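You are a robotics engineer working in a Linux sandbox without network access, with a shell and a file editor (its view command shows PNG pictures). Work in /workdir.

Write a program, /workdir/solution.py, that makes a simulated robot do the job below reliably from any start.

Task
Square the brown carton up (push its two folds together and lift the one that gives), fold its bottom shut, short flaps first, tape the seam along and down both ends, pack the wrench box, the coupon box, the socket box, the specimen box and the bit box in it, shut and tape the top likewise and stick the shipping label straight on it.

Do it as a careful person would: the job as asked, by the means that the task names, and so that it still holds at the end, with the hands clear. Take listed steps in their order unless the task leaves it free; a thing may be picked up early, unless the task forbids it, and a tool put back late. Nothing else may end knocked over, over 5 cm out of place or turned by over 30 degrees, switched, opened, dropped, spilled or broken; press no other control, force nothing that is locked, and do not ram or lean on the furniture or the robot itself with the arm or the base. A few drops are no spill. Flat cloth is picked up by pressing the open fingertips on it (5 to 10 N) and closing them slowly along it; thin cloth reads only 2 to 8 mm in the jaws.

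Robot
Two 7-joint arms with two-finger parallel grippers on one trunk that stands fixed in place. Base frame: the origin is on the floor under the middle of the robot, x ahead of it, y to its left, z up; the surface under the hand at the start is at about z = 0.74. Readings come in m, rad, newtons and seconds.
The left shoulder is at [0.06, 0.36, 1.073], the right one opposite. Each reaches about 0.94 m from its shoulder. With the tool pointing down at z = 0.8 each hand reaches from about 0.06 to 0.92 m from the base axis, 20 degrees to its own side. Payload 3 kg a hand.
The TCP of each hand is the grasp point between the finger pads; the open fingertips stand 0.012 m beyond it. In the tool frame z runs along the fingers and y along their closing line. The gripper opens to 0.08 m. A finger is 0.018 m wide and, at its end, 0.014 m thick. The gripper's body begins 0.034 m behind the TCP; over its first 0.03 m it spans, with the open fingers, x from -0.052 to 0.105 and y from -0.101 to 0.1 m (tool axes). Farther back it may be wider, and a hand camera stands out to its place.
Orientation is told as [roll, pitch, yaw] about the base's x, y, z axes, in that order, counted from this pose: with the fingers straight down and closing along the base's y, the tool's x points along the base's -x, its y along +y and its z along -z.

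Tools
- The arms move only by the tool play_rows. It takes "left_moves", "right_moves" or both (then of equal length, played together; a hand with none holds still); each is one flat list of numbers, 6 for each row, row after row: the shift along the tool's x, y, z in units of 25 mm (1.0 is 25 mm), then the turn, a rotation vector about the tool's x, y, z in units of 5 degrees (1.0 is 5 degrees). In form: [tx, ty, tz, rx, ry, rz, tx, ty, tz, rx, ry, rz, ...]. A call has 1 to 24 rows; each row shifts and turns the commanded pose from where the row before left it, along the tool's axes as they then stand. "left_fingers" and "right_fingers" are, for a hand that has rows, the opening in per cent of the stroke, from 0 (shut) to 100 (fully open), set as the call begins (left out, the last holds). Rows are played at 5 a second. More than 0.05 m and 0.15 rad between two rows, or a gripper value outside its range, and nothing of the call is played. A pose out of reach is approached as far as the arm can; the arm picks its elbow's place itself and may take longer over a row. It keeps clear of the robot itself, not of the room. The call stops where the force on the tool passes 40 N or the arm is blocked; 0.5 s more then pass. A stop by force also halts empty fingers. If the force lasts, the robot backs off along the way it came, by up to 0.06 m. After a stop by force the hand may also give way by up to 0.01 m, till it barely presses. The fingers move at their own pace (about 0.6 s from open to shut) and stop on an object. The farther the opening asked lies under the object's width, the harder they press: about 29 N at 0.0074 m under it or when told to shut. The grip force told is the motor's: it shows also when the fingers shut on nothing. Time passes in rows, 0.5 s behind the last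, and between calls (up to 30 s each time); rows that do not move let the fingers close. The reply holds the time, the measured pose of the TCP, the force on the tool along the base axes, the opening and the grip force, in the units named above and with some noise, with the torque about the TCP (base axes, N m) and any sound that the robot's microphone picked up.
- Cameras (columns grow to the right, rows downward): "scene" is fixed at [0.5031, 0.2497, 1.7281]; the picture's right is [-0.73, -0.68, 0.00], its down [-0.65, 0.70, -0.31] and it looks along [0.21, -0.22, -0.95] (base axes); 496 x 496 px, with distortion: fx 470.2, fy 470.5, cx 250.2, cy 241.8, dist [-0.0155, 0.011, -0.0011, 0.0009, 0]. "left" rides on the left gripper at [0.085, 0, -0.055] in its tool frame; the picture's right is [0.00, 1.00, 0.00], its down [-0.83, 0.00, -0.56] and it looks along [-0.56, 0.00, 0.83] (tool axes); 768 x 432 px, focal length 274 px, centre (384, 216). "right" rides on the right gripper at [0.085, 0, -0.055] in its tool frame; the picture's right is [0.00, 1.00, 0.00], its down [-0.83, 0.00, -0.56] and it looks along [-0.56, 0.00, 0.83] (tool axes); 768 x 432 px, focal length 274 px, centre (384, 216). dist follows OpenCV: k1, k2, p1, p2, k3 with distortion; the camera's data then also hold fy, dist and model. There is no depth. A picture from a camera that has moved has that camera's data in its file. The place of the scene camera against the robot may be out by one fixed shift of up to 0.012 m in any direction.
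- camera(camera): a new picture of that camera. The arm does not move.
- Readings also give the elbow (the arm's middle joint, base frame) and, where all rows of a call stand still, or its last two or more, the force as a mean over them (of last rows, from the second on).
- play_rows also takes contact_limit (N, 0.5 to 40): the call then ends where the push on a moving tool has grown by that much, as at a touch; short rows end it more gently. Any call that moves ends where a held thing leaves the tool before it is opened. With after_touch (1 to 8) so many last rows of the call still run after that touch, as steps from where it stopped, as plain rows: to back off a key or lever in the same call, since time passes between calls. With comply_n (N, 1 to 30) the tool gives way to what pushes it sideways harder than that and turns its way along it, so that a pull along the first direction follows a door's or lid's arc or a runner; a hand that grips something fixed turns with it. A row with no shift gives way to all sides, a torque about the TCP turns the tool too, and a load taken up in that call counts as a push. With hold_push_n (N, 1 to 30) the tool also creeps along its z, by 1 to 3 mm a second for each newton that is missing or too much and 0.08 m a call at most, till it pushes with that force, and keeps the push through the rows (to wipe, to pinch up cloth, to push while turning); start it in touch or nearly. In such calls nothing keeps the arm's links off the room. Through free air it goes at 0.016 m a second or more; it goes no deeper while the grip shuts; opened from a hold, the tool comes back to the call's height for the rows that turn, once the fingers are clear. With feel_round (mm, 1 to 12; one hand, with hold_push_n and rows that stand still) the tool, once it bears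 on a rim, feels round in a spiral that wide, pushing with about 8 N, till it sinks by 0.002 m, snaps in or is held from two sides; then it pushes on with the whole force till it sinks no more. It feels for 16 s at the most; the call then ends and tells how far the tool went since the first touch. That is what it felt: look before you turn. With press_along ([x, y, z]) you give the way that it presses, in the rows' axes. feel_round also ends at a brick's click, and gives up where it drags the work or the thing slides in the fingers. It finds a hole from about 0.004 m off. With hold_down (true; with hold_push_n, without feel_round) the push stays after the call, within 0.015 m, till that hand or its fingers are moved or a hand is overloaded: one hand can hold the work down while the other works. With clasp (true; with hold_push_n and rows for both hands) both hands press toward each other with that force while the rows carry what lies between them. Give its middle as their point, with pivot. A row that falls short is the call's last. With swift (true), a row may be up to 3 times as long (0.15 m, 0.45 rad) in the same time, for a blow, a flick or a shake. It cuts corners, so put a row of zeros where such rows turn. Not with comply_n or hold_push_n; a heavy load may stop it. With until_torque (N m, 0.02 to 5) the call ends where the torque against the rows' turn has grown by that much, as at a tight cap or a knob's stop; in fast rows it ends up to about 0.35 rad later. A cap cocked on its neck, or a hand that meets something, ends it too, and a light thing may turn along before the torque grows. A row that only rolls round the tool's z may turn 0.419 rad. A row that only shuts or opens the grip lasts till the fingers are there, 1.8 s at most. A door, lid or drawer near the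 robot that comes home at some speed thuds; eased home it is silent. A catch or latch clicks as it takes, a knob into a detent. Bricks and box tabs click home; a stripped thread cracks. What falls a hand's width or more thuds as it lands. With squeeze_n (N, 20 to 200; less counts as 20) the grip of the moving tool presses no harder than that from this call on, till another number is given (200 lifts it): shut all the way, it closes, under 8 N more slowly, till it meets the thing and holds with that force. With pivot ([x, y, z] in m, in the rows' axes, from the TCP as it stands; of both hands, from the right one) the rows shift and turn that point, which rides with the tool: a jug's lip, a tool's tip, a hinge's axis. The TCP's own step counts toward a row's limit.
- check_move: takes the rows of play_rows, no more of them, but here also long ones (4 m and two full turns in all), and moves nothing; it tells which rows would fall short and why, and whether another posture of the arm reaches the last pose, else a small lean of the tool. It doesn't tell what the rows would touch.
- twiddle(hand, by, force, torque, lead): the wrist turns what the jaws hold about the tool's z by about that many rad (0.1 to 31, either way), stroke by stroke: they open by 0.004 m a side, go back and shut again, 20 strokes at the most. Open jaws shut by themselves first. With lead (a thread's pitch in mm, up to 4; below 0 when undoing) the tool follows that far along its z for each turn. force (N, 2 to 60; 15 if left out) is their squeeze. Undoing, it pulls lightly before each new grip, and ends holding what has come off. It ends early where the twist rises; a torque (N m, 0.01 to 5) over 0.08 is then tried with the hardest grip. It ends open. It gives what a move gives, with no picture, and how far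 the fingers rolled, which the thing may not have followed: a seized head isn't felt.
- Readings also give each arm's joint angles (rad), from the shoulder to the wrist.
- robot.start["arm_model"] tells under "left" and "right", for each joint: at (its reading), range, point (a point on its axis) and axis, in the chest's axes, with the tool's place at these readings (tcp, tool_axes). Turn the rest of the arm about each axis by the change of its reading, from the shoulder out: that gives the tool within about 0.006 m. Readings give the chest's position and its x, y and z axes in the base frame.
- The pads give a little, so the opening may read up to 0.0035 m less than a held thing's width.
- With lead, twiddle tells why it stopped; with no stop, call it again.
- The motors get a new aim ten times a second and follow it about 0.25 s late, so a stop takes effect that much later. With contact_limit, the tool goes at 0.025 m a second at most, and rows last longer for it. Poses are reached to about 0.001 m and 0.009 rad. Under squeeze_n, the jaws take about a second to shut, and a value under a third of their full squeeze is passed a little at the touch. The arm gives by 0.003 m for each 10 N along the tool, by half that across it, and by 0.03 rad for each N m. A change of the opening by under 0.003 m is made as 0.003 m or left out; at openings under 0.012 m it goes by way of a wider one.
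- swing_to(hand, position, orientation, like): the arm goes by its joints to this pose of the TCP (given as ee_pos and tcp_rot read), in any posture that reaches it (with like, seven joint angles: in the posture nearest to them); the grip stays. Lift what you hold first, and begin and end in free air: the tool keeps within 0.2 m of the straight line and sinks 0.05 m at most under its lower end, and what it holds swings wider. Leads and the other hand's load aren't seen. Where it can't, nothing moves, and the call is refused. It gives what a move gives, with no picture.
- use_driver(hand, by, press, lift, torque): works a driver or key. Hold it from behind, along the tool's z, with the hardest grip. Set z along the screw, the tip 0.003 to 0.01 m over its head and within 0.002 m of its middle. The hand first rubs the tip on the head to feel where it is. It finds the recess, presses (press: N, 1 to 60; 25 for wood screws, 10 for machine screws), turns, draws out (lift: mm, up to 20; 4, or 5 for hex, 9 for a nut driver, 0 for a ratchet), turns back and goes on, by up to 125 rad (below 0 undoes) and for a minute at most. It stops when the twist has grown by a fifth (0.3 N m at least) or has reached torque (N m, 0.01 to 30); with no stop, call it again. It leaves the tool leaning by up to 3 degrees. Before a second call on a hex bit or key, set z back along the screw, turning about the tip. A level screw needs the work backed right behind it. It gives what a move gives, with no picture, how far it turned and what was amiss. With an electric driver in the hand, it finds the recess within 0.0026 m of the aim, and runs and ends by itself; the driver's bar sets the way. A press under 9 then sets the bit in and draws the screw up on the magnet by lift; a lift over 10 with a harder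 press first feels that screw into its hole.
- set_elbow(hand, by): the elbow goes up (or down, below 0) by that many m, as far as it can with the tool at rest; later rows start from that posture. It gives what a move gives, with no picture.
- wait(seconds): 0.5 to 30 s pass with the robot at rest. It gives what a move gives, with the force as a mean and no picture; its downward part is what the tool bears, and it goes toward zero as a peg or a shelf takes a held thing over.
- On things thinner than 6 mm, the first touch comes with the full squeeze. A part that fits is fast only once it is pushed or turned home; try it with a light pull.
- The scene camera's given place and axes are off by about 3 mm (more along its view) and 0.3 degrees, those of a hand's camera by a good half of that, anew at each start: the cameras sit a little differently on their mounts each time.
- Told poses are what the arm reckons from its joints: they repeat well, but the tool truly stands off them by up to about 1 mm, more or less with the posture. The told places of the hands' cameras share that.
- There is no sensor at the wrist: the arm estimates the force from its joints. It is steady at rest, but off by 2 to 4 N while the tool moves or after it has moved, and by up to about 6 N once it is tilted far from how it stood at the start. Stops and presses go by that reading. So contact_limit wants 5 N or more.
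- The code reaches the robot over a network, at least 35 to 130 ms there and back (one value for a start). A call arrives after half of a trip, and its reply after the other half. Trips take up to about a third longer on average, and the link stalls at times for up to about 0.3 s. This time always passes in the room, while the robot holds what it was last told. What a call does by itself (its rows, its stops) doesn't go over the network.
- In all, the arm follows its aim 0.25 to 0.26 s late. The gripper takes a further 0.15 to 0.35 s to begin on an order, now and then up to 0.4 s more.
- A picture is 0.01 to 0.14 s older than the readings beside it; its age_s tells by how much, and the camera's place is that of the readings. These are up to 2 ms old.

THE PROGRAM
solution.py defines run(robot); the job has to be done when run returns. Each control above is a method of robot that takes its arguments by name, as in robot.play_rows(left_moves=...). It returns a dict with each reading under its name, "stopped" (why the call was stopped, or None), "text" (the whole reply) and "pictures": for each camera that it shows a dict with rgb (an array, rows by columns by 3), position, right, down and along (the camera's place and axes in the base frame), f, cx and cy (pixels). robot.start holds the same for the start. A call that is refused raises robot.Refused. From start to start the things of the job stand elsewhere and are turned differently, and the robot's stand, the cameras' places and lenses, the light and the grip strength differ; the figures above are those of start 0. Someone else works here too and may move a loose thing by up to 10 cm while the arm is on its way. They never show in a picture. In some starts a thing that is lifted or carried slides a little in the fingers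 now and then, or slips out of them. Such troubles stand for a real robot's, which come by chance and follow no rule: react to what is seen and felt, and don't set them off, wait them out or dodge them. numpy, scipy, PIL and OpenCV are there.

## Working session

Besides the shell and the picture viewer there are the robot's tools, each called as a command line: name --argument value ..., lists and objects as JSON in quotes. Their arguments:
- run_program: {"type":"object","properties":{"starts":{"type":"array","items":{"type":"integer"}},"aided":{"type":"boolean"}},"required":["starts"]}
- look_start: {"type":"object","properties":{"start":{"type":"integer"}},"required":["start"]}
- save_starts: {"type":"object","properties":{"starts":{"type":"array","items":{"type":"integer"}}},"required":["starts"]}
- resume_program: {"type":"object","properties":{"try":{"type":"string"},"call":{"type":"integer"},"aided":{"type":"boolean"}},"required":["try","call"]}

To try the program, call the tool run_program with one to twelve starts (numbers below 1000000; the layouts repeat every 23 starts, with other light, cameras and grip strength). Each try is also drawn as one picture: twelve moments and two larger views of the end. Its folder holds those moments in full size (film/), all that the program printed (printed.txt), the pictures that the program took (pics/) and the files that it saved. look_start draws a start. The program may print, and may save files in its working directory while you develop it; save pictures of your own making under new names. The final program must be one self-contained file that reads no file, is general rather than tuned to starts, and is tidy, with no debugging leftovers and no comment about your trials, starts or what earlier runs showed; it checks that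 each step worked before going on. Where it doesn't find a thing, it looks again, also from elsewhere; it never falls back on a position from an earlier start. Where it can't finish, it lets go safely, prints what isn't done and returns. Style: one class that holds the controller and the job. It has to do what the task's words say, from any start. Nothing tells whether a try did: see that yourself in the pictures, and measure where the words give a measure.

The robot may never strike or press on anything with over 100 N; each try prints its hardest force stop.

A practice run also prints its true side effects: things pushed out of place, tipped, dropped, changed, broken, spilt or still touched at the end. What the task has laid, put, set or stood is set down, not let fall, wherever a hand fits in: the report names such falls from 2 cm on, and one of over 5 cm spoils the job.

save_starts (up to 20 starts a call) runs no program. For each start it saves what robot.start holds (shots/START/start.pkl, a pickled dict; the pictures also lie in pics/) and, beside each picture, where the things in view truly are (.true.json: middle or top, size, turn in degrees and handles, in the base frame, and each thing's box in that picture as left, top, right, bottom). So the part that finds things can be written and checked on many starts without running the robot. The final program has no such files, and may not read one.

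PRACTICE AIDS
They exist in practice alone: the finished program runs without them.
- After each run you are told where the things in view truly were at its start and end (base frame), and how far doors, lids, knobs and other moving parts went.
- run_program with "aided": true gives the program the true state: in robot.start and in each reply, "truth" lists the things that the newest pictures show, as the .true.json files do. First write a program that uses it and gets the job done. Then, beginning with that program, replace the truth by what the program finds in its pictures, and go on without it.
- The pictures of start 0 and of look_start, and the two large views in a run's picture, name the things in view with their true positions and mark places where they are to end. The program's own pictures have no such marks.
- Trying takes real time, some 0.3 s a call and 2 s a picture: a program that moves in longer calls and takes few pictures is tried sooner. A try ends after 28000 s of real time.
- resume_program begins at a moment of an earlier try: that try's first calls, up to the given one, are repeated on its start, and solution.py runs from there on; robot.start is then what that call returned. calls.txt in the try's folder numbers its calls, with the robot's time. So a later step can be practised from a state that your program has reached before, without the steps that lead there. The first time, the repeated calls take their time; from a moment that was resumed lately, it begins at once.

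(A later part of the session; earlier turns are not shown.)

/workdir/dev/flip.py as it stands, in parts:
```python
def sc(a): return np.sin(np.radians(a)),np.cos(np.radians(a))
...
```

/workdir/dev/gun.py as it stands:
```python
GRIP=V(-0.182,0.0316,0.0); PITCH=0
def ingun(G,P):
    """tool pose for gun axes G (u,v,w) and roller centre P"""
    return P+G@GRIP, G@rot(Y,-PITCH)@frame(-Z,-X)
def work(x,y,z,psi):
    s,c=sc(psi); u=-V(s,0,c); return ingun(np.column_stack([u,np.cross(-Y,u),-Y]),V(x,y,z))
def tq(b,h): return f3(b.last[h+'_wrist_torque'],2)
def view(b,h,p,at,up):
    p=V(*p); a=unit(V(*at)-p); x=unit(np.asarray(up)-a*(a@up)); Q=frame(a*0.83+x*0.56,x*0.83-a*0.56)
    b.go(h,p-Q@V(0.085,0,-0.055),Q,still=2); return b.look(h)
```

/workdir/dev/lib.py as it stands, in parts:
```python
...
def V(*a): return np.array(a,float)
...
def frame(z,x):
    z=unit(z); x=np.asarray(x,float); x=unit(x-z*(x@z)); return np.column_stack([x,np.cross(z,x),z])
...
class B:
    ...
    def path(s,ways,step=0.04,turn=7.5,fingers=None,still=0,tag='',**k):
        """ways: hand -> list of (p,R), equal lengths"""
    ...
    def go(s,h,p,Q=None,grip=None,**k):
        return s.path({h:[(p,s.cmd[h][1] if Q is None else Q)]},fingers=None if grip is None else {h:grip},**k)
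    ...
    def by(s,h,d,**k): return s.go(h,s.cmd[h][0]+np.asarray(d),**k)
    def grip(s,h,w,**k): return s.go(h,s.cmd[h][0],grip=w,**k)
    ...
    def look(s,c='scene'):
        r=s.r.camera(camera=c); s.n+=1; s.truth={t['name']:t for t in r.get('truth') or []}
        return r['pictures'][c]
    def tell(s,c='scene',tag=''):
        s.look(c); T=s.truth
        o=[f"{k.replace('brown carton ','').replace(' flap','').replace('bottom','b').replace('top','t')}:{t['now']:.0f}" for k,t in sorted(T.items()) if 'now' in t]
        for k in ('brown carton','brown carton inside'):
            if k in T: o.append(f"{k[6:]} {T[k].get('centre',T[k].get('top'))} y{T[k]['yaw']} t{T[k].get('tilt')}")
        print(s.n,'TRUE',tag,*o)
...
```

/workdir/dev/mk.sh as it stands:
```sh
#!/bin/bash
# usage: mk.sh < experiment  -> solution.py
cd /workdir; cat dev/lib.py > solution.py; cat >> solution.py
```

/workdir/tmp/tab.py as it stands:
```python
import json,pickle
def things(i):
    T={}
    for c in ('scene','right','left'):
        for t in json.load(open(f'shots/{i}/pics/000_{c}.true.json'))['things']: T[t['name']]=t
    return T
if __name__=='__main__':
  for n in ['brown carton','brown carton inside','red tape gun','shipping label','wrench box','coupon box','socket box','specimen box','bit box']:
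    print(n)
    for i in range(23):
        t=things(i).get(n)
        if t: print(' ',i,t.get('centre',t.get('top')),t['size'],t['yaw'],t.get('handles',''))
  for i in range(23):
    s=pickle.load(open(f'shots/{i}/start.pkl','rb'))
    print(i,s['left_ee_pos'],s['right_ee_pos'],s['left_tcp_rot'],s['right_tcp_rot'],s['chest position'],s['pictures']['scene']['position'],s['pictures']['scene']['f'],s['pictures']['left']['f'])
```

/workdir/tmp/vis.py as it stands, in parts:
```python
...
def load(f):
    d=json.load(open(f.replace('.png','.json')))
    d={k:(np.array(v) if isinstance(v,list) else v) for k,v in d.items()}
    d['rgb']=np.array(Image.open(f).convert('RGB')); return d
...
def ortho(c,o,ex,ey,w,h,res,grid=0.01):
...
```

```bash
cd /workdir; for r in 028 029 033 036 038 ; do echo "######## $r"; awk '/^def run/{p=1} p' runs/${r}_start9/solution.py; done; cat dev/kin.py; cat dev/probe.py
```

```text
######## 028
def run(robot):
    b=B(robot)
    b.by(L,0.02*Z); b.by(L,V(0,0.1,0.08))
    p,Q=ingun(rot(Z,10),V(0.891,-0.4995,0.769))
    b.path({R:[work(0.62,-0.3,0.95,-10),(p+0.2*Z,Q),(p+0.015*Z,Q)]}); b.go(R,p-0.001*Z,step=0.004,still=2); b.grip(R,0.06,still=2); b.by(R,0.2*Z)
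    b.go(R,V(0.66,-0.35,1.0),frame(-Z,-Y)); b.tell(); t=b.truth['brown carton inside']
    quarter(b,V(*t['top'][:2],0.864),(t['yaw']+90)%180-90,0.0785,55,-35,0.92,V(0.66,-0.07,0.8495))
    quarter(b,V(0.66+0.027,-0.07,0.8495),0,0.0785,70,-20,0.92,V(0.68,-0.07,0.7915+0.027))
    t=b.truth['brown carton inside']; c=V(*t['top'][:2],0.8395); e=rot(Z,(t['yaw']+90)%180-90)@Y
    def sp(seq,**k): b.path({h:[inlong(c+s*0.075*e,s*e,a,r,t,p) for a,r,t,p in seq] for h,s in ((L,1),(R,-1))},fingers={L:0.05,R:0.05},**k)
    sp([(0,0.12,15,-0.008),(0,0.055,15,-0.004)]); 
    sp([(a,0.055+0.01*a/140,15-a/9,0.002) for a in np.linspace(0,-90,12)],still=2); b.tell()
    sp([(a,0.055+0.01*a/140,15-a/9,0.002) for a in np.linspace(-96,-140,8)],still=2); b.tell(); b.wait(10)
    sp([(a,0.045,25,-0.002) for a in np.linspace(-130,-70,7)])
    b.go2((V(0.62,0.3,1.0),frame(-Z,Y)),(V(0.62,-0.35,1.0),frame(-Z,-Y))); b.tell()
######## 029
def run(robot):
    b=B(robot)
    b.tell(); t=b.truth['brown carton inside']
    b.go2((V(0.62,0.22,1.02),rpy(0,0,0)),(V(0.62,-0.3,1.02),rpy(0,0,0)))
    flip(b,t['top'],(t['yaw']+90)%180-90,(0.68,-0.06))
    t=b.truth['brown carton inside']; c=V(*t['top'][:2],0.8395); e=rot(Z,(t['yaw']+90)%180-90)@Y
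    def sp(seq,**k): b.path({h:[inlong(c+s*0.075*e,s*e,a,r,t,p) for a,r,t,p in seq] for h,s in ((L,1),(R,-1))},fingers={L:0.05,R:0.05},**k)
    sp([(0,0.12,15,-0.008),(0,0.055,15,-0.004)]); 
    sp([(a,0.055+0.01*a/140,15-a/9,0.002) for a in np.linspace(0,-90,12)],still=2); b.tell()
    sp([(a,0.055+0.01*a/140,15-a/9,0.002) for a in np.linspace(-96,-140,8)],still=2); b.tell(); b.wait(10)
    sp([(a,0.045,25,-0.002) for a in np.linspace(-130,-70,7)])
    b.go2((V(0.62,0.3,1.0),frame(-Z,Y)),(V(0.62,-0.35,1.0),frame(-Z,-Y))); b.tell()
######## 033
def run(robot):
    b=B(robot); b.verbose=False
    cx,cy=0.682,-0.0595
    BOX={'wrench':((0.755,0.295),1,(0.15,0.036,0.022)),'coupon':((0.71,0.195),-92,(0.09,0.04,0.024)),'socket':((0.625,0.195),-87,(0.08,0.052,0.032)),'specimen':((0.79,0.195),-86,(0.072,0.04,0.03)),'bit':((0.87,0.195),-3,(0.045,0.06,0.028))}
    def pack(n,off,pitch,depth,x,y,camx,zt):
        (bx,by),yaw,(l,w,h)=BOX[n]; e=rot(Z,yaw)@X
        if e@V(-1,1,0)<0: e=-e     # camera side
        if n in('wrench','bit'): e=-e
        Q=frame(-Z,e); Q=Q@rot(Y,pitch); tip=V(bx,by,0.74+h-depth)+e*off; p=tip-Q@V(0,0,0.012)
        b.go(L,V(0.66,0.2,0.99),frame(-Z,Y)); b.go(L,p+0.08*Z,Q,grip=w+0.02); b.go(L,p+0.03*Z); b.go(L,p,step=0.01,still=2); b.grip(L,0,still=2)
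        b.by(L,0.06*Z,step=0.015); b.go(L,V(0.68,0.2,0.99),frame(-Z,Y))
        Q1=frame(-Z,camx*X); p1=V(cx+x,cy+y,zt+0.012)
        b.go(L,V(p1[0],p1[1],0.99),Q1)
        b.go(L,p1+0.02*Z); ok=b.go(L,p1,step=0.005,still=2,contact_limit=8)
        b.grip(L,w+0.008,still=3); b.go(L,V(p1[0],p1[1],0.99),still=2)
    pack('wrench',-0.05,15,0.012,-0.046,-0.028,1,0.795)
    pack('socket',0,0,0.012,0.046,0.021,-1,0.795)
    pack('specimen',0,0,0.012,-0.046,0.021,1,0.795)
    pack('coupon',0,0,0.012,-0.035,-0.028,1,0.795)
    pack('bit',0,15,0.012,0.046,0.015,-1,0.80)
    b.go(L,V(0.62,0.2,1.0),frame(-Z,Y)); b.tell()
    b.verbose=True
    t=b.truth['brown carton inside']; W=rot(Z,(t['yaw']+90)%180-90); c=V(*t['top'][:2],0.8355); cl=c+0.0035*Z; e=W@Y
    Q=W@frame(V(0,-sc(15)[0],-sc(15)[1]),Y); p=cl+0.085*e-Q@V(0.009,0,0.012)*V(1,0,1)-0.002*Z
    b.go2((p+0.1*Z,Q),short_pose(c,W,-1,0,0.11,press=-0.01),fingers={L:0.05,R:0.08})
    b.go2((p+0.01*Z,Q),short_pose(c,W,-1,0,0.05,press=-0.01)); b.go(L,p,step=0.004,still=2)
    b.path({R:[short_pose(c,W,-1,a,0.05-0.01*a/120) for a in np.linspace(0,120,21)]},still=2); b.tell(); b.wait(10)
    b.path({R:[short_pose(c,W,-1,a,0.04) for a in np.linspace(110,60,6)]+[short_pose(c,W,-1,0,0.11,press=-0.0),short_pose(c,W,1,0,0.11,press=-0.01),short_pose(c,W,1,0,0.05,press=-0.01)]}); b.tell()
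    p=c-0.035*e+0.0155*Z; Q=b.cmd[R][1]
    b.path({R:[short_pose(c,W,1,a,0.055) for a in np.linspace(0,42,8)]+[(p+0.04*Z,Q)]},step=0.01,still=2); b.tell()
    b.go(R,p,step=0.008,still=2); b.tell()
    def sweep(h,s):
        b.go(h,*onlong(cl+s*0.075*e,s*e,-90,0.11,50,-0.03),grip=0.06)
        b.path({h:[onlong(cl+s*0.075*e,s*e,-105,0.10,50,0),onlong(cl+s*0.075*e,s*e,-105,0.063,50,0)]},step=0.015)
        for A in (np.linspace(-100,0,14),np.linspace(8,90,12)):
            b.path({h:[onlong(cl+s*0.075*e,s*e,a,np.interp(a,[-100,0,90],[0.063,0.055,0.045]),np.interp(a,[-60,30],[50,40]),0.002*(a>0)) for a in A]},still=2); b.tell()
    b.by(L,V(0,0.03,0.04)); b.by(L,V(0,0.09,0)); sweep(L,1)
    b.by(R,0.03*Z,step=0.01); b.by(R,V(0,-0.16,0.03)); b.tell(); sweep(R,-1); b.wait(10)
    foldl(b,cl,e,arc(90,20,0.045,0.06,-0.002),gap=0.06,still=2)
    b.go2(*[(b.cmd[h][0]+V(0,s*0.1,0.08),b.cmd[h][1]) for h,s in ((L,1),(R,-1))]); b.tell()
######## 036
def run(robot):
    b=B(robot); b.tell()
    t=b.truth['brown carton inside']; W=rot(Z,(t['yaw']+90)%180-90); c=V(*t['top'][:2],0.8355); cl=c+0.0035*Z; e=W@Y; ex=W@X
    Q=W@frame(V(0,sc(25)[0],-sc(25)[1]),-Y); p=cl-0.083*e-Q@V(0.009,0,0.012)-0.005*Z
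    b.go2(short_pose(c,W,-1,0,0.11,press=-0.01),(p+0.06*Z,Q),fingers={L:0.08,R:0.08})
    b.go2(short_pose(c,W,-1,0,0.05,press=-0.01),(p+0.015*Z,Q)); b.go(R,p,step=0.004,still=2)
    b.path({L:[short_pose(c,W,-1,a,0.05-0.01*a/127) for a in np.linspace(0,127,21)]},still=2); b.tell(); b.wait(10)
    b.path({L:[short_pose(c,W,-1,a,0.04) for a in np.linspace(110,60,6)]+[short_pose(c,W,-1,0,0.11,press=-0.0),short_pose(c,W,1,0,0.11,press=-0.01),short_pose(c,W,1,0,0.06,press=-0.01)]}); b.tell()
    b.path({L:[short_pose(c,W,1,a,0.06+0.005*a/90,press=0.002*a/90) for a in np.linspace(0,90,18)]},step=0.01,still=2); b.tell()
    hr=cl-0.075*e+0.07*ex
    b.by(R,V(0,-0.03,0.04)); b.by(R,V(0,-0.09,0))
    b.go(R,*onlong(hr,-e,-90,0.11,50,-0.03),grip=0.025)
    b.path({R:[onlong(hr,-e,-105,0.10,50,0),onlong(hr,-e,-105,0.063,50,0)]},step=0.015)
    for A in (np.linspace(-100,0,14),np.linspace(8,90,12)):
        b.path({R:[onlong(hr,-e,a,np.interp(a,[-100,0,90],[0.063,0.055,0.048]),np.interp(a,[-60,30],[50,40]),0.004*max(a,0)/90) for a in A]},still=2); b.tell()
    hl=cl+0.075*e-0.07*ex; g=0.06
    b.by(L,0.04*Z,step=0.015); b.by(L,V(0,0.16,0.04))
    b.go(L,*straddle(hl,W,-90,0.115,45,g,-0.05),grip=g)
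    b.path({L:[straddle(hl,W,-103,0.11,45,g),straddle(hl,W,-103,0.06,45,g)]},step=0.015); b.look(L)
    for A in (np.linspace(-100,0,14),np.linspace(8,90,12)):
        b.path({L:[straddle(hl,W,a,np.interp(a,[-100,0,90],[0.06,0.052,0.045]),np.interp(a,[-60,70],[45,0]),g,0.004*max(a,0)/90) for a in A]},still=2); b.tell(); b.look(L)
    b.by(R,V(0,-0.01,0.03)); b.by(R,V(0,-0.2,0.08)); b.tell(); b.wait(1); print(b.force(L))
######## 038
def run(robot):
    b=B(robot); W=rot(Z,1); c=V(0.682,-0.0595,0.8425)
    b.by(L,-0.004*Z,still=2)
    p,Q=ingun(rot(Z,10),V(0.891,-0.4995,0.769))
    b.go(R,p+0.2*Z,Q,grip=0.06); b.go(R,p+0.04*Z); b.go(R,p,step=0.02,still=2); b.grip(R,0,still=3)
    b.by(R,0.02*Z,step=0.01); b.by(R,0.2*Z); b.go(R,*work(0.66,-0.3,0.9,0)); b.go(R,*work(0.76,-0.2,0.89,0)); b.tell()
    tape(b,c,W)
    b.by(L,V(0,0.1,0.08)); b.by(R,V(0,-0.2,0.1))
    b.path({R:[work(0.62,-0.3,0.95,-10),(p+0.2*Z,Q),(p+0.015*Z,Q)]}); b.go(R,p-0.001*Z,step=0.004,still=2); b.grip(R,0.06,still=2); b.by(R,0.2*Z)
    view(b,L,(0.46,0.0,0.92),(0.575,-0.06,0.82),-X); b.go(L,V(0.6,0.2,1.0),frame(-Z,Y)); b.wait(20); b.tell()
import pickle, numpy as np, sys
sys.path.insert(0,'/workdir/dev')
from lib import *
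S=pickle.load(open('/workdir/shots/0/start.pkl','rb')); CH=np.array(S['chest position'])
def rodr(a,t):
    K=np.array([[0,-a[2],a[1]],[a[2],0,-a[0]],[-a[1],a[0],0]]); return np.eye(3)+np.sin(t)*K+(1-np.cos(t))*K@K
class Arm:
    def __init__(s,h):
        m=S['arm_model'][h]; s.at=np.array(m['at']); s.rng=np.array(m['range']); s.pt=np.array(m['point'])+CH
        s.ax=np.array([unit(a) for a in m['axis']]); s.tcp=np.array(m['tcp'])+CH; s.Q=Rot.from_matrix(np.array(m['tool_axes']).T).as_matrix()
    def fk(s,q):
        Q=np.eye(3);t=np.zeros(3);P=[];A=[]
        for i in range(7):
            P.append(Q@s.pt[i]+t);A.append(Q@s.ax[i]);r=rodr(s.ax[i],q[i]-s.at[i]);t=t+Q@(s.pt[i]-r@s.pt[i]);Q=Q@r
        return Q@s.tcp+t,Q@s.Q,np.array(P),np.array(A)
    def ik(s,p,Q,q,it=60,k=0.05):
        q=np.array(q,float);mid=s.rng.mean(1);half=(s.rng[:,1]-s.rng[:,0])/2
        for n in range(it):
            a,Bq,P,A=s.fk(q);e=np.r_[p-a,0.3*Rot.from_matrix(Q@Bq.T).as_rotvec()]
            J=np.vstack([np.cross(A,a-P).T,0.3*A.T]);Ji=J.T@np.linalg.inv(J@J.T+1e-4*np.eye(6))
            g=-((q-mid)/half)**7*(n<it-10)
            d=Ji@e+(np.eye(7)-Ji@J)@g*k*4; d*=min(1,0.2/np.abs(d).max()); q=np.clip(q+d,s.rng[:,0]+0.02,s.rng[:,1]-0.02)
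        return q,np.linalg.norm(e)
    def margin(s,q): return np.minimum(q-s.rng[:,0],s.rng[:,1]-q)
    def follow(s,way,q=None,show=True,it=25):
        q=s.at if q is None else q; p0,Q0=s.fk(q)[:2]
        for p,Q in way:
            rv=Rot.from_matrix(Q0.T@Q).as_rotvec(); n=int(max(1,np.linalg.norm(p-p0)/0.05,np.linalg.norm(rv)/0.2)); worst=0; mm=9
            for j in range(1,n+1):
                q,e=s.ik(p0+(p-p0)*j/n,Q0@Rot.from_rotvec(rv*j/n).as_matrix(),q,it); worst=max(worst,e); mm=min(mm,s.margin(q).min())
            p0,Q0=p,Q
            if show:
                P=s.fk(q)[2]; print(f3(p,2),'q',f3(q,2),f'err {e*1e3:.0f}/{worst*1e3:.0f} marg {s.margin(q).min():.2f}(j{s.margin(q).argmin()+1})/{mm:.2f}','elb',f3(P[3],2),'wr',f3(P[5],2))
        return q
AL,AR=Arm(L),Arm(R); ARM={L:AL,R:AR}
import re
def probe(b,tag,pl,pr,d=V(0,1,0)):
    """how far the right hand may come along d beyond its pose"""
    def rows(h,way):
        p,Q=b.cmd[h]; o=[]
        for p1,Q1 in way:
            o+=[*(Q.T@(p1-p)/0.025),*(np.degrees(Rot.from_matrix(Q.T@Q1).as_rotvec())/5)]; p,Q=p1,Q1
        return [float(v) for v in o]
    S=np.arange(-0.03,0.061,0.005)
    r=b.r.check_move(left_moves=rows(L,[pl]*(len(S)+1)),right_moves=rows(R,[(pr[0]-0.15*d,pr[1])]+[(pr[0]+s*d,pr[1]) for s in S]))
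    m=re.search(r'row (\d+)',r['text']); print(tag,'first short at',None if not m else round(S[int(m.group(1))-2],3) if int(m.group(1))>1 else 'row1',r['text'][:int(globals().get('NT',0))])
```

View /workdir/start0/pics/000_scene.png

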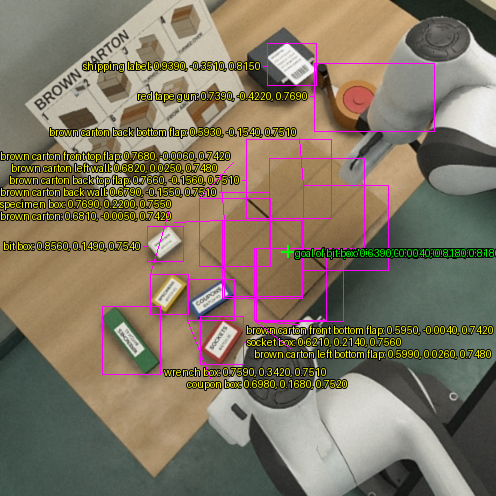

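```bash
cd /workdir; tail -12 runs/038_start9/calls.txt | cut -c1-150; python3 tmp/tab.py | awk '/shipping label/{p=1} /wrench box/{p=0} p' | head -14; cat shots/9/pics/000_scene.true.json | python3 -c "
import json,sys
d=json.load(sys.stdin)
print([k for k in d])
for t in d['things']:
    if 'label' in t['name'] or 'feeder' in t['name']: print(t)
for k in d:
    if k!='things': print(k,d[k])
"
cat dev/flip.py dev/fold.py dev/gun.py > /tmp/pre.py
(cat /tmp/pre.py; cat <<'EOF'
def run(robot):
    b=B(robot)
    b.tell(); print(b.truth.get('shipping label'))
    c=V(*b.truth['shipping label']['centre'])
    view(b,R,c+V(-0.16,0,0.14),c,Z)
    view(b,R,c+V(-0.09,-0.14,0.05),c+V(-0.02,0,-0.02),Z)
EOF
) | dev/mk.sh
```

```text
356 736.7 s play_rows
357 738.5 s play_rows
358 744.0 s play_rows
359 745.2 s play_rows
360 747.0 s play_rows
361 749.0 s play_rows
362 750.7 s play_rows
363 754.1 s play_rows
364 754.2 s camera
365 757.4 s play_rows
366 778.0 s wait
367 778.1 s camera
shipping label
  0 [0.939, -0.351, 0.815] [0.064, 0.1, 0.0] -96.0 
  1 [0.898, -0.281, 0.815] [0.064, 0.1, 0.0] -98.0 
  2 [0.863, -0.309, 0.815] [0.064, 0.1, 0.0] -90.0 
  3 [0.882, -0.305, 0.815] [0.064, 0.1, 0.0] -117.0 
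  4 [0.958, -0.336, 0.815] [0.064, 0.1, 0.0] -86.0 
  5 [0.908, -0.29, 0.815] [0.064, 0.1, 0.0] -90.0 
  6 [0.939, -0.333, 0.815] [0.064, 0.1, 0.0] -94.0 
  7 [0.872, -0.319, 0.815] [0.064, 0.1, 0.0] -102.0 
  8 [0.843, -0.338, 0.815] [0.064, 0.1, 0.0] -85.0 
  9 [0.893, -0.345, 0.815] [0.064, 0.1, 0.0] -90.0 
  10 [0.893, -0.345, 0.815] [0.064, 0.1, 0.0] -90.0 
  11 [0.893, -0.345, 0.815] [0.064, 0.1, 0.0] -90.0 
  12 [0.893, -0.345, 0.815] [0.064, 0.1, 0.0] -90.0 
['time_s', 'things']
{'name': 'shipping label', 'centre': [0.893, -0.345, 0.815], 'size': [0.064, 0.1, 0.0], 'yaw': -90.0, 'tilt': 0, 'foot_top_z': [0.814, 0.816], 'box': [220, 57, 277, 98]}
time_s 0.0
```

resume_program --try "038" --call 367 --aided true

```text
refused: try: one of 029_start9, 030_start9, 031_start9, 032_start9, 033_start9, 034_start9, 035_start9, 036_start9, 037_start9, 038_start9, 039_start9, 040_start9
```

resume_program --try "038_start9" --call 367 --aided true

```text
start 9: the program crashed; ended at 786 s after 5 calls; force stops 0; side effects: sp gun is still touched; picture: runs/041_start9/film.png
truly, at the start (base frame, m): brown carton middle [0.72, -0.01, 0.742], turned -90.0 degrees; wrench box middle [0.755, 0.295, 0.751], turned 1.0 degrees; brown carton inside top [0.678, -0.01, 0.818], turned -90.0 degrees; coupon box middle [0.71, 0.195, 0.752], turned -92.0 degrees; socket box middle [0.625, 0.195, 0.756], turned -87.0 degrees; specimen box middle [0.79, 0.195, 0.755], turned -86.0 degrees; bit box middle [0.87, 0.195, 0.754], turned -93.0 degrees; shipping label middle [0.893, -0.345, 0.815], turned -90.0 degrees; brown carton back bottom flap middle [0.634, -0.16, 0.751], turned to 0.0 degrees (shut 90.0, open 0.0); brown carton back wall middle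 [0.72, -0.16, 0.751], turned to 178.0 degrees (shut 90.0, open 0.0); brown carton left bottom flap middle [0.638, 0.02, 0.748], turned to 0.0 degrees (shut 90.0, open 0.0); brown carton front bottom flap middle [0.634, -0.01, 0.742], turned to 0.0 degrees (shut 90.0, open 0.0); brown carton left wall middle [0.72, 0.02, 0.748], turned to 2.0 degrees (shut 90.0, open 0.0); brown carton back top flap middle [0.806, -0.16, 0.751], turned to 0.0 degrees (shut 90.0, open 0.0)
truly, at the end (base frame, m): brown carton middle [0.68, 0.017, 0.79], turned 1.0 degrees; shipping label middle [0.893, -0.345, 0.815], turned -90.0 degrees; red tape gun middle [0.755, -0.487, 0.771], turned 9.0 degrees; label feeder middle [0.926, -0.345, 0.777], turned -90.0 degrees; brown carton back wall middle [0.685, -0.136, 0.79], turned to 90.5 degrees (shut 90.0, open 0.0); brown carton front top flap middle [0.681, -0.021, 0.838], turned to 90.2 degrees (shut 90.0, open 0.0); brown carton left top flap middle [0.614, -0.061, 0.834], turned to 89.9 degrees (shut 90.0, open 0.0); brown carton back top flap middle [0.684, -0.098, 0.838], turned to 90.1 degrees (shut 90.0, open 0.0); brown carton right wall middle [0.789, -0.058, 0.79], turned to 89.5 degrees (shut 90.0, open 0.0); brown carton right top flap middle [0.751, -0.058, 0.834], turned to 89.9 degrees (shut 90.0, open 0.0); brown carton left wall middle [0.576, -0.062, 0.79], turned to 89.5 degrees (shut 90.0, open 0.0); brown carton front bottom flap middle [0.681, -0.021, 0.742], turned to 90.0 degrees (shut 90.0, open 0.0)
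truly, parts that move: brown carton back bottom flap turns from 90 (shut) to 0 (open) degrees: 0 at the start, 0 to 0 on the way, 0 at the end; brown carton back wall turns from 90 (shut) to 0 (open) degrees: 178 at the start, 90.5 to 178 on the way, 90.5 at the end; brown carton left bottom flap turns from 90 (shut) to 0 (open) degrees: 0 at the start, 0 to 0 on the way, 0 at the end; brown carton front bottom flap turns from 90 (shut) to 0 (open) degrees: 0 at the start, 0 to 90 on the way, 90 at the end; brown carton left wall turns from 90 (shut) to 0 (open) degrees: 2 at the start, 2 to 89.5 on the way, 89.5 at the end; brown carton back top flap turns from 90 (shut) to 0 (open) degrees: 0 at the start, 0 to 90.1 on the way, 90.1 at the end; brown carton front top flap turns from 90 (shut) to 0 (open) degrees: 90.2 at the start, 90.2 to 90.2 on the way, 90.2 at the end; brown carton left top flap turns from 90 (shut) to 0 (open) degrees: 89.9 at the start, 89.9 to 89.9 on the way, 89.9 at the end
1 TRUE  back t:90 back wall:90 front b:90 front t:90 left t:90 left wall:90 right t:90 right wall:90 carton [0.68, 0.017, 0.79] y1.0 t90
{'name': 'shipping label', 'centre': [0.893, -0.345, 0.815], 'size': [0.064, 0.1, 0.0], 'yaw': -90.0, 'tilt': 0, 'foot_top_z': [0.814, 0.816]}
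2  r e[-0.0 -0.1 -0.2] 0.4d F[-0.9 0.4 2.8] g59.8
3  r e[-0.0 -0.2 0.1] 0.1d F[-0.3 0.7 3.8] g59.8
5  r e[-29.2 40.3 37.1] 32.8d F[0.7 1.3 3.1] g59.8 right hand out of reach, approached as far as the arm can: row 5 (row 5: joint 2, 5 at its end (1 is at the shoulder); short by 0.008 m and 0.07 rad)
Traceback (most recent call last):
  File "solution.py", line 131, in run
    view(b,R,c+V(-0.09,-0.14,0.05),c+V(-0.02,0,-0.02),Z)
    ~~~~^^^^^^^^^^^^^^^^^^^^^^^^^^^^^^^^^^^^^^^^^^^^^^^^
  File "solution.py", line 125, in view
    b.go(h,p-Q@V(0.085,0,-0.055),Q,still=2); return b.look(h)
    ~~~~^^^^^^^^^^^^^^^^^^^^^^^^^^^^^^^^^^^
  File "solution.py", line 51, in go
    return s.path({h:[(p,s.cmd[h][1] if Q is None else Q)]},fingers=None if grip is None else {h:grip},**k)
           ~~~~~~^^^^^^^^^^^^^^^^^^^^^^^^^^^^^^^^^^^^^^^^^^^^^^^^^^^^^^^^^^^^^^^^^^^^^^^^^^^^^^^^^^^^^^^^^^
  File "solution.py", line 45, in path
    s.sync(*ways); raise RuntimeError('reach')
                   ^^^^^^^^^^^^^^^^^^^^^^^^^^^
RuntimeError: reach
```

```bash
cd /workdir; python3 dev/sheet.py last 1 1.4 right
```

```text
/workdir/runs/041_start9 1 (1075, 604)
```

View /workdir/tmp/m.png

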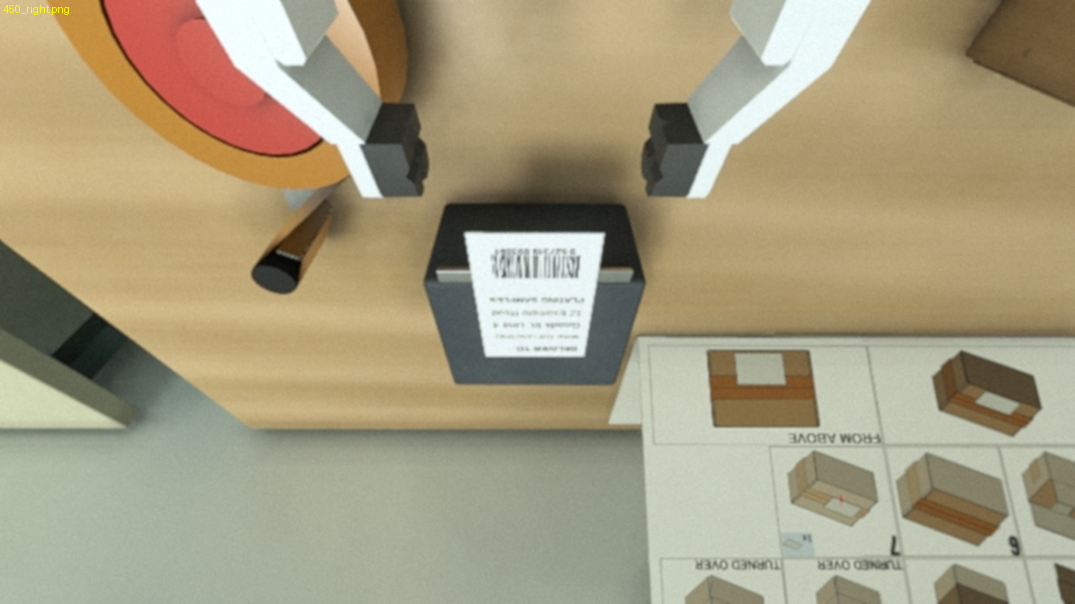

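```bash
cd /workdir; cat > dev/label.py <<'EOF'
def pinch(e,th,side=-1):
    """tool pointing along e, pitched down th, closing in the upright plane"""
    s,c=sc(th); return frame(e*c-Z*s,side*np.cross(Z,e))
EOF
cat dev/flip.py dev/fold.py dev/gun.py dev/label.py > /tmp/pre.py
(cat /tmp/pre.py; cat <<'EOF'
def run(robot):
    b=B(robot)
    c=V(0.893,-0.345,0.815); e=X; th=45; Q=pinch(e,th)
    p=c-0.05*e+0.008*e
    b.go(R,p-0.06*e+0.12*Z,Q,grip=0.03); b.go(R,p-0.04*e+0.012*Z,still=2); b.look(R); print(b.last['right_joint angles'])
    b.go(R,p,step=0.01,still=2); b.look(R)
    b.grip(R,0,still=3); b.look(R)
    view(b,L,(0.72,-0.08,0.97),(0.86,-0.345,0.82),Z)
    b.by(R,V(-0.003,0,0.015),step=0.005,still=2); b.look(R); print(b.truth.get('shipping label'))
    b.by(R,V(-0.0,0,0.03),step=0.005,still=2); b.look(R); print(b.truth.get('shipping label'))
    b.by(R,V(-0.02,0,0.05),step=0.01,still=2); b.look(R); print(b.truth.get('shipping label')); b.look(L)
    b.by(R,V(-0.05,0,0.03),step=0.01,still=2); b.look(R); print(b.truth.get('shipping label')); b.look(L)
EOF
) | dev/mk.sh
```

```text
(no output)
```

resume_program --try "038_start9" --call 367 --aided true

```text
start 9: the program crashed; ended at 790 s after 8 calls; force stops 0; side effects: sp label is still touched; picture: runs/042_start9/film.png
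truly, at the start (base frame, m): brown carton middle [0.72, -0.01, 0.742], turned -90.0 degrees; wrench box middle [0.755, 0.295, 0.751], turned 1.0 degrees; brown carton inside top [0.678, -0.01, 0.818], turned -90.0 degrees; coupon box middle [0.71, 0.195, 0.752], turned -92.0 degrees; socket box middle [0.625, 0.195, 0.756], turned -87.0 degrees; specimen box middle [0.79, 0.195, 0.755], turned -86.0 degrees; bit box middle [0.87, 0.195, 0.754], turned -93.0 degrees; shipping label middle [0.893, -0.345, 0.815], turned -90.0 degrees; brown carton back bottom flap middle [0.634, -0.16, 0.751], turned to 0.0 degrees (shut 90.0, open 0.0); brown carton back wall middle [0.72, -0.16, 0.751], turned to 178.0 degrees (shut 90.0, open 0.0); brown carton left bottom flap middle [0.638, 0.02, 0.748], turned to 0.0 degrees (shut 90.0, open 0.0); brown carton front bottom flap middle [0.634, -0.01, 0.742], turned to 0.0 degrees (shut 90.0, open 0.0); brown carton left wall middle [0.72, 0.02, 0.748], turned to 2.0 degrees (shut 90.0, open 0.0); brown carton back top flap middle [0.806, -0.16, 0.751], turned to 0.0 degrees (shut 90.0, open 0.0)
truly, at the end (base frame, m): brown carton middle [0.68, 0.017, 0.79], turned 1.0 degrees; shipping label middle [0.887, -0.345, 0.839], turned -90.0 degrees; label feeder middle [0.926, -0.345, 0.777], turned -90.0 degrees; brown carton front top flap middle [0.681, -0.021, 0.838], turned to 90.2 degrees (shut 90.0, open 0.0); brown carton right top flap middle [0.751, -0.058, 0.834], turned to 89.9 degrees (shut 90.0, open 0.0); brown carton back top flap middle [0.684, -0.098, 0.838], turned to 90.1 degrees (shut 90.0, open 0.0); brown carton left top flap middle [0.614, -0.061, 0.834], turned to 89.9 degrees (shut 90.0, open 0.0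); red tape gun middle [0.745, -0.475, 0.769], turned 10.0 degrees; brown carton right wall middle [0.789, -0.058, 0.79], turned to 89.5 degrees (shut 90.0, open 0.0); brown carton front bottom flap middle [0.681, -0.021, 0.742], turned to 90.0 degrees (shut 90.0, open 0.0); brown carton back wall middle [0.685, -0.136, 0.79], turned to 90.5 degrees (shut 90.0, open 0.0); brown carton left wall middle [0.576, -0.062, 0.79], turned to 89.5 degrees (shut 90.0, open 0.0); leaflet middle [1.114, -0.04, 0.873], turned -90.0 degrees
truly, parts that move: brown carton back bottom flap turns from 90 (shut) to 0 (open) degrees: 0 at the start, 0 to 0 on the way, 0 at the end; brown carton back wall turns from 90 (shut) to 0 (open) degrees: 178 at the start, 90.5 to 178 on the way, 90.5 at the end; brown carton left bottom flap turns from 90 (shut) to 0 (open) degrees: 0 at the start, 0 to 0 on the way, 0 at the end; brown carton front bottom flap turns from 90 (shut) to 0 (open) degrees: 0 at the start, 0 to 90 on the way, 90 at the end; brown carton left wall turns from 90 (shut) to 0 (open) degrees: 2 at the start, 2 to 89.5 on the way, 89.5 at the end; brown carton back top flap turns from 90 (shut) to 0 (open) degrees: 0 at the start, 0 to 90.1 on the way, 90.1 at the end; brown carton front top flap turns from 90 (shut) to 0 (open) degrees: 90.2 at the start, 90.2 to 90.2 on the way, 90.2 at the end; brown carton left top flap turns from 90 (shut) to 0 (open) degrees: 89.9 at the start, 89.9 to 89.9 on the way, 89.9 at the end
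1  r e[0.2 0.7 0.9] 0.2d F[1.1 -0.3 3.4] g29.9
2  r e[1.0 0.2 0.0] 0.2d F[0.3 1.0 2.7] g29.9
[0.108, 0.873, -0.157, 1.789, -0.274, -0.309, -1.216]
4  r e[0.5 -0.1 0.2] 0.2d F[1.5 -2.0 4.0] g29.9
6  r e[4.3 0.3 19.9] 2.3d F[-0.2 -0.1 30.2] g0.4
8  l e[-56.7 129.1 39.7] 61.0d F[0.0 0.7 -1.7] g79.6 left hand out of reach, approached as far as the arm can: row 14 (row 14: joint 5 at its end (1 is at the shoulder); short by 0.005 m and 0.035 rad)
Traceback (most recent call last):
  File "solution.py", line 136, in run
    view(b,L,(0.72,-0.08,0.97),(0.86,-0.345,0.82),Z)
    ~~~~^^^^^^^^^^^^^^^^^^^^^^^^^^^^^^^^^^^^^^^^^^^^
  File "solution.py", line 125, in view
    b.go(h,p-Q@V(0.085,0,-0.055),Q,still=2); return b.look(h)
    ~~~~^^^^^^^^^^^^^^^^^^^^^^^^^^^^^^^^^^^
  File "solution.py", line 51, in go
    return s.path({h:[(p,s.cmd[h][1] if Q is None else Q)]},fingers=None if grip is None else {h:grip},**k)
           ~~~~~~^^^^^^^^^^^^^^^^^^^^^^^^^^^^^^^^^^^^^^^^^^^^^^^^^^^^^^^^^^^^^^^^^^^^^^^^^^^^^^^^^^^^^^^^^^
  File "solution.py", line 45, in path
    s.sync(*ways); raise RuntimeError('reach')
                   ^^^^^^^^^^^^^^^^^^^^^^^^^^^
RuntimeError: reach
```

```bash
cd /workdir; python3 dev/sheet.py last 2 0.8 right; cat runs/042_start9/calls.txt | tail -9
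```

```text
/workdir/runs/042_start9 3 (1228, 690)
367 778.1 s camera
368 781.1 s play_rows
369 782.6 s play_rows
370 782.7 s camera
371 784.7 s play_rows
372 784.8 s camera
373 786.6 s play_rows
374 786.7 s camera
375 790.3 s play_rows
```

View /workdir/tmp/m.png

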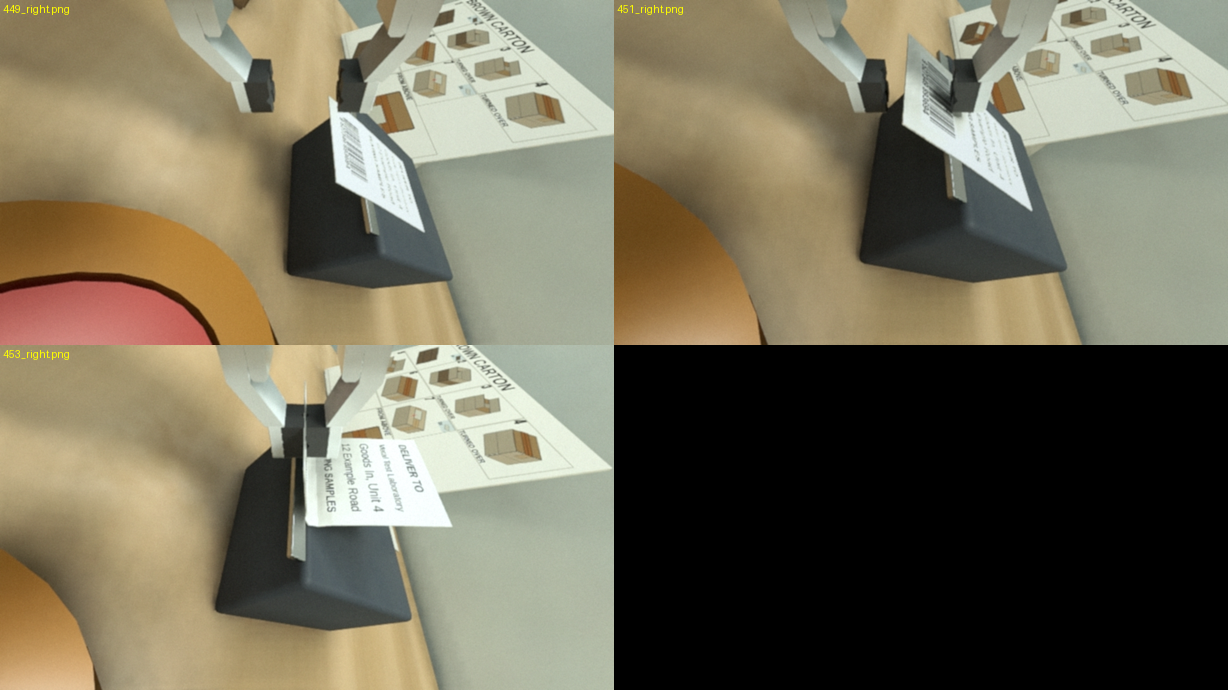

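View /workdir/runs/042_start9/film.png

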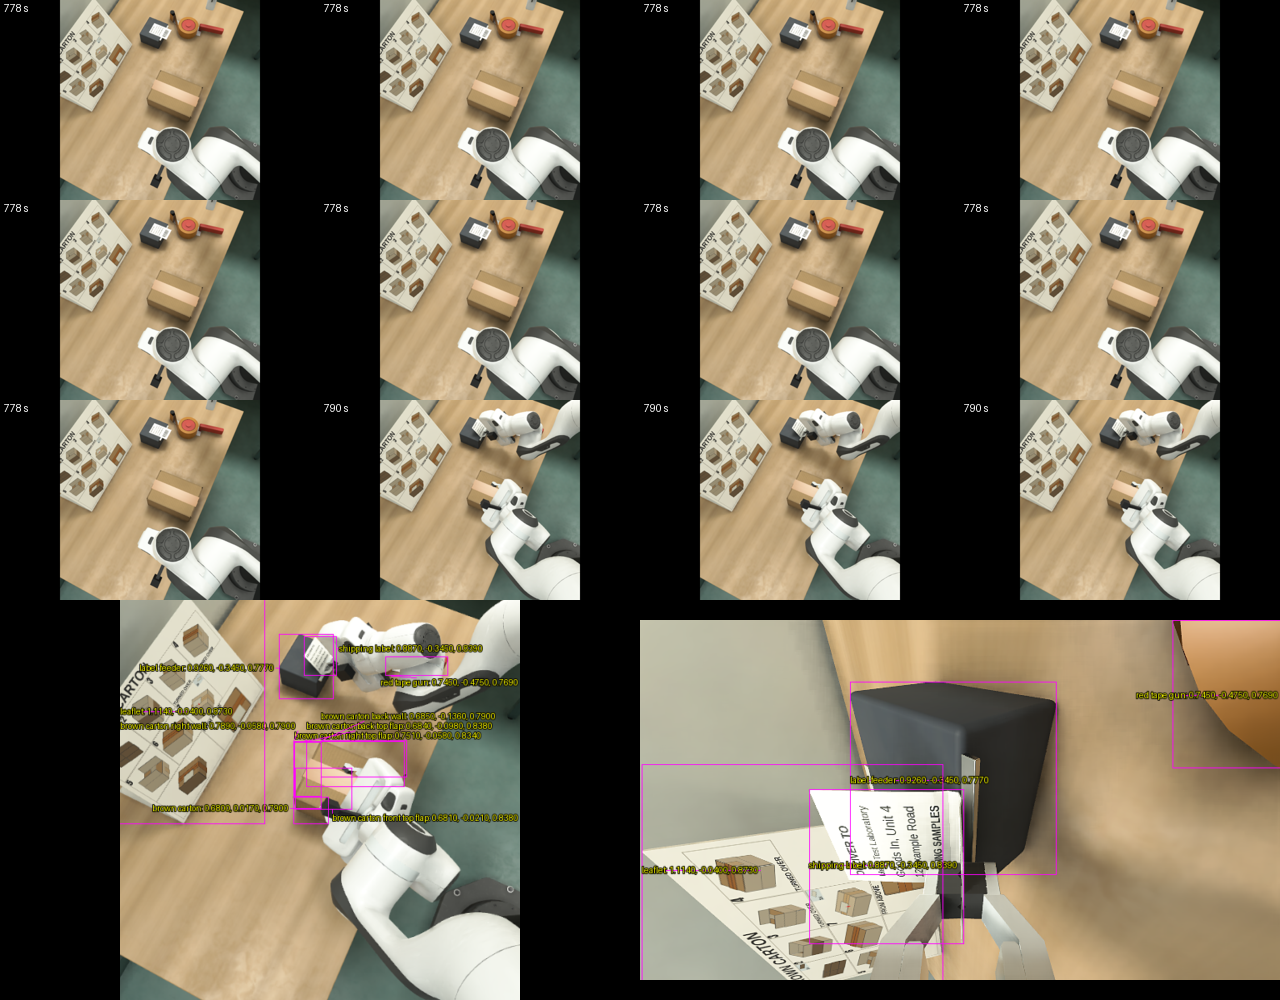

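```bash
cd /workdir; cat > tmp/t3.py <<'EOF'
import sys; sys.path.insert(0,'tmp')
from vis import *
a=load('runs/042_start9/pics/451_right.png'); c=load('runs/041_start9/pics/450_right.png'); d=load('runs/042_start9/pics/449_right.png')
o=[ortho(k,(0.82,y,0.84),(1,0,0),(0,0,-1),0.1,0.06,0.0002) for k,y in ((a,-0.377),(a,-0.395),(d,-0.395))]
o.append(ortho(c,(0.82,-0.41,0.814),(1,0,0),(0,1,0),0.1,0.06,0.0002))
Image.fromarray(np.vstack([np.hstack(o[:2]),np.hstack(o[2:])])).save('tmp/m.png')
EOF
python3 tmp/t3.py
```

```text
(no output)
```

View /workdir/tmp/m.png

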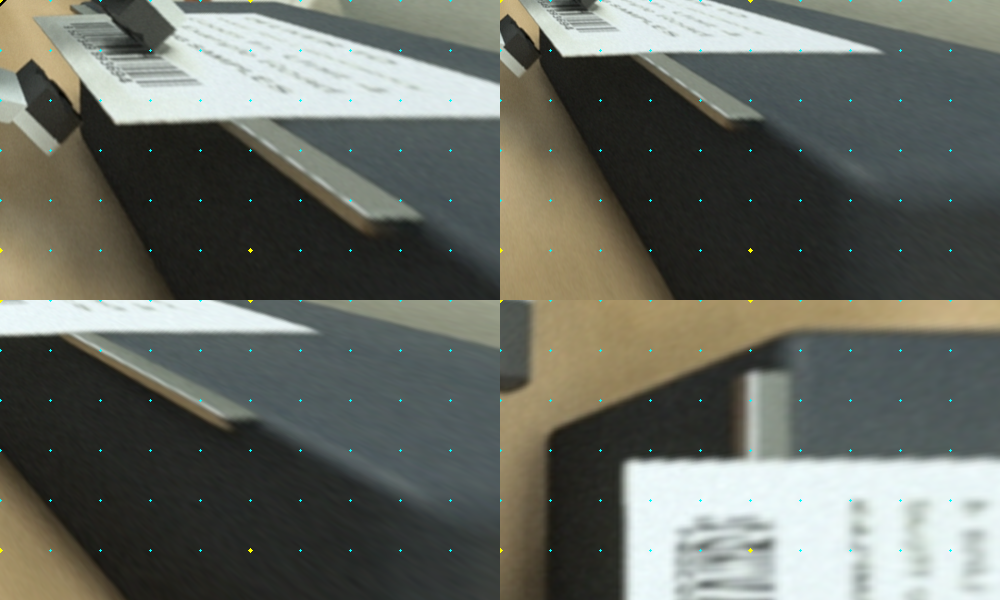

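```bash
cd /workdir; (cat /tmp/pre.py; cat <<'EOF'
def run(robot):
    b=B(robot)
    c=V(0.893,-0.345,0.815); e=X; th=45; Q=pinch(e,th)
    p=c-0.05*e+0.015*e-0.012*Q[:,2]
    def lab(): b.look(R); t=b.truth.get('shipping label') or {}; print(t.get('centre'),t.get('yaw'),t.get('tilt'),t.get('foot_top_z'))
    b.go(R,p-0.06*e+0.12*Z,Q,grip=0.034); b.go(R,p-0.03*Q[:,2],still=2)
    b.go(R,p,step=0.01,still=2); lab()
    b.grip(R,0,still=3); lab()
    b.by(R,V(0,0,0.015),step=0.005,still=2); lab()
    b.by(R,V(-0.0,0,0.03),step=0.005,still=2); lab()
    b.by(R,V(-0.02,0,0.05),step=0.01,still=2); lab()
    b.by(R,V(-0.1,0.1,0.03),step=0.02,still=2); lab(); b.look()
EOF
) | dev/mk.sh
```

```text
(no output)
```

resume_program --try "038_start9" --call 367 --aided true

```text
start 9: the program ran to its end; ended at 795 s after 15 calls; force stops 0; side effects: sp label is still touched; picture: runs/043_start9/film.png
truly, at the start (base frame, m): brown carton middle [0.72, -0.01, 0.742], turned -90.0 degrees; wrench box middle [0.755, 0.295, 0.751], turned 1.0 degrees; brown carton inside top [0.678, -0.01, 0.818], turned -90.0 degrees; coupon box middle [0.71, 0.195, 0.752], turned -92.0 degrees; socket box middle [0.625, 0.195, 0.756], turned -87.0 degrees; specimen box middle [0.79, 0.195, 0.755], turned -86.0 degrees; bit box middle [0.87, 0.195, 0.754], turned -93.0 degrees; shipping label middle [0.893, -0.345, 0.815], turned -90.0 degrees; brown carton back bottom flap middle [0.634, -0.16, 0.751], turned to 0.0 degrees (shut 90.0, open 0.0); brown carton back wall middle [0.72, -0.16, 0.751], turned to 178.0 degrees (shut 90.0, open 0.0); brown carton left bottom flap middle [0.638, 0.02, 0.748], turned to 0.0 degrees (shut 90.0, open 0.0); brown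 carton front bottom flap middle [0.634, -0.01, 0.742], turned to 0.0 degrees (shut 90.0, open 0.0); brown carton left wall middle [0.72, 0.02, 0.748], turned to 2.0 degrees (shut 90.0, open 0.0); brown carton back top flap middle [0.806, -0.16, 0.751], turned to 0.0 degrees (shut 90.0, open 0.0)
truly, at the end (base frame, m): brown carton middle [0.68, 0.017, 0.79], turned 1.0 degrees; shipping label middle [0.76, -0.246, 0.91], turned -90.0 degrees; brown carton back top flap middle [0.684, -0.098, 0.838], turned to 90.1 degrees (shut 90.0, open 0.0); brown carton back wall middle [0.685, -0.136, 0.79], turned to 90.5 degrees (shut 90.0, open 0.0); brown carton right top flap middle [0.751, -0.058, 0.834], turned to 89.9 degrees (shut 90.0, open 0.0); brown carton left top flap middle [0.614, -0.061, 0.834], turned to 89.9 degrees (shut 90.0, open 0.0); brown carton right wall middle [0.789, -0.058, 0.79], turned to 89.5 degrees (shut 90.0, open 0.0); brown carton front top flap middle [0.681, -0.021, 0.838], turned to 90.2 degrees (shut 90.0, open 0.0); label feeder middle [0.926, -0.345, 0.777], turned -90.0 degrees; brown carton left wall middle [0.576, -0.062, 0.79], turned to 89.5 degrees (shut 90.0, open 0.0); red tape gun middle [0.745, -0.475, 0.769], turned 10.0 degrees; brown carton front bottom flap middle [0.681, -0.021, 0.742], turned to 90.0 degrees (shut 90.0, open 0.0); leaflet middle [1.114, -0.04, 0.873], turned -90.0 degrees
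truly, parts that move: brown carton back bottom flap turns from 90 (shut) to 0 (open) degrees: 0 at the start, 0 to 0 on the way, 0 at the end; brown carton back wall turns from 90 (shut) to 0 (open) degrees: 178 at the start, 90.5 to 178 on the way, 90.5 at the end; brown carton left bottom flap turns from 90 (shut) to 0 (open) degrees: 0 at the start, 0 to 0 on the way, 0 at the end; brown carton front bottom flap turns from 90 (shut) to 0 (open) degrees: 0 at the start, 0 to 90 on the way, 90 at the end; brown carton left wall turns from 90 (shut) to 0 (open) degrees: 2 at the start, 2 to 89.5 on the way, 89.5 at the end; brown carton back top flap turns from 90 (shut) to 0 (open) degrees: 0 at the start, 0 to 90.1 on the way, 90.1 at the end; brown carton front top flap turns from 90 (shut) to 0 (open) degrees: 90.2 at the start, 90.2 to 90.2 on the way, 90.2 at the end; brown carton left top flap turns from 90 (shut) to 0 (open) degrees: 89.9 at the start, 89.9 to 89.9 on the way, 89.9 at the end
1  r e[-0.5 0.4 -0.3] 0.2d F[1.1 -0.6 3.8] g33.8
2  r e[-0.1 0.7 0.5] 0.2d F[0.1 -0.6 4.1] g33.8
3  r e[-0.3 0.7 0.4] 0.2d F[-0.3 -0.4 2.4] g33.8
[0.893, -0.345, 0.815] -90.0 0 [0.814, 0.816]
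5  r e[2.8 0.6 13.4] 1.8d F[3.3 -0.7 20.5] g0.4
[0.887, -0.345, 0.839] -90.0 46 [0.815, 0.862]
7  r e[0.3 0.2 0.2] 0.2d F[1.3 0.0 2.5] g0.4
[0.893, -0.346, 0.827] -90.0 0 [0.815, 0.839]
9  r e[0.2 0.2 -0.5] 0.2d F[0.1 -2.3 1.5] g0.4
[0.89, -0.346, 0.842] -90.0 32 [0.815, 0.868]
11  r e[-0.1 0.3 -0.7] 0.2d F[0.4 0.3 3.0] g0.4
[0.86, -0.346, 0.88] -90.0 52 [0.841, 0.918]
13  r e[-0.2 0.2 -0.4] 0.2d F[-0.3 -2.1 2.5] g0.4
[0.76, -0.246, 0.91] -90.0 52 [0.871, 0.949]
```

```bash
cd /workdir; python3 dev/sheet.py last 3 0.55 right
```

```text
/workdir/runs/043_start9 6 (1266, 474)
```

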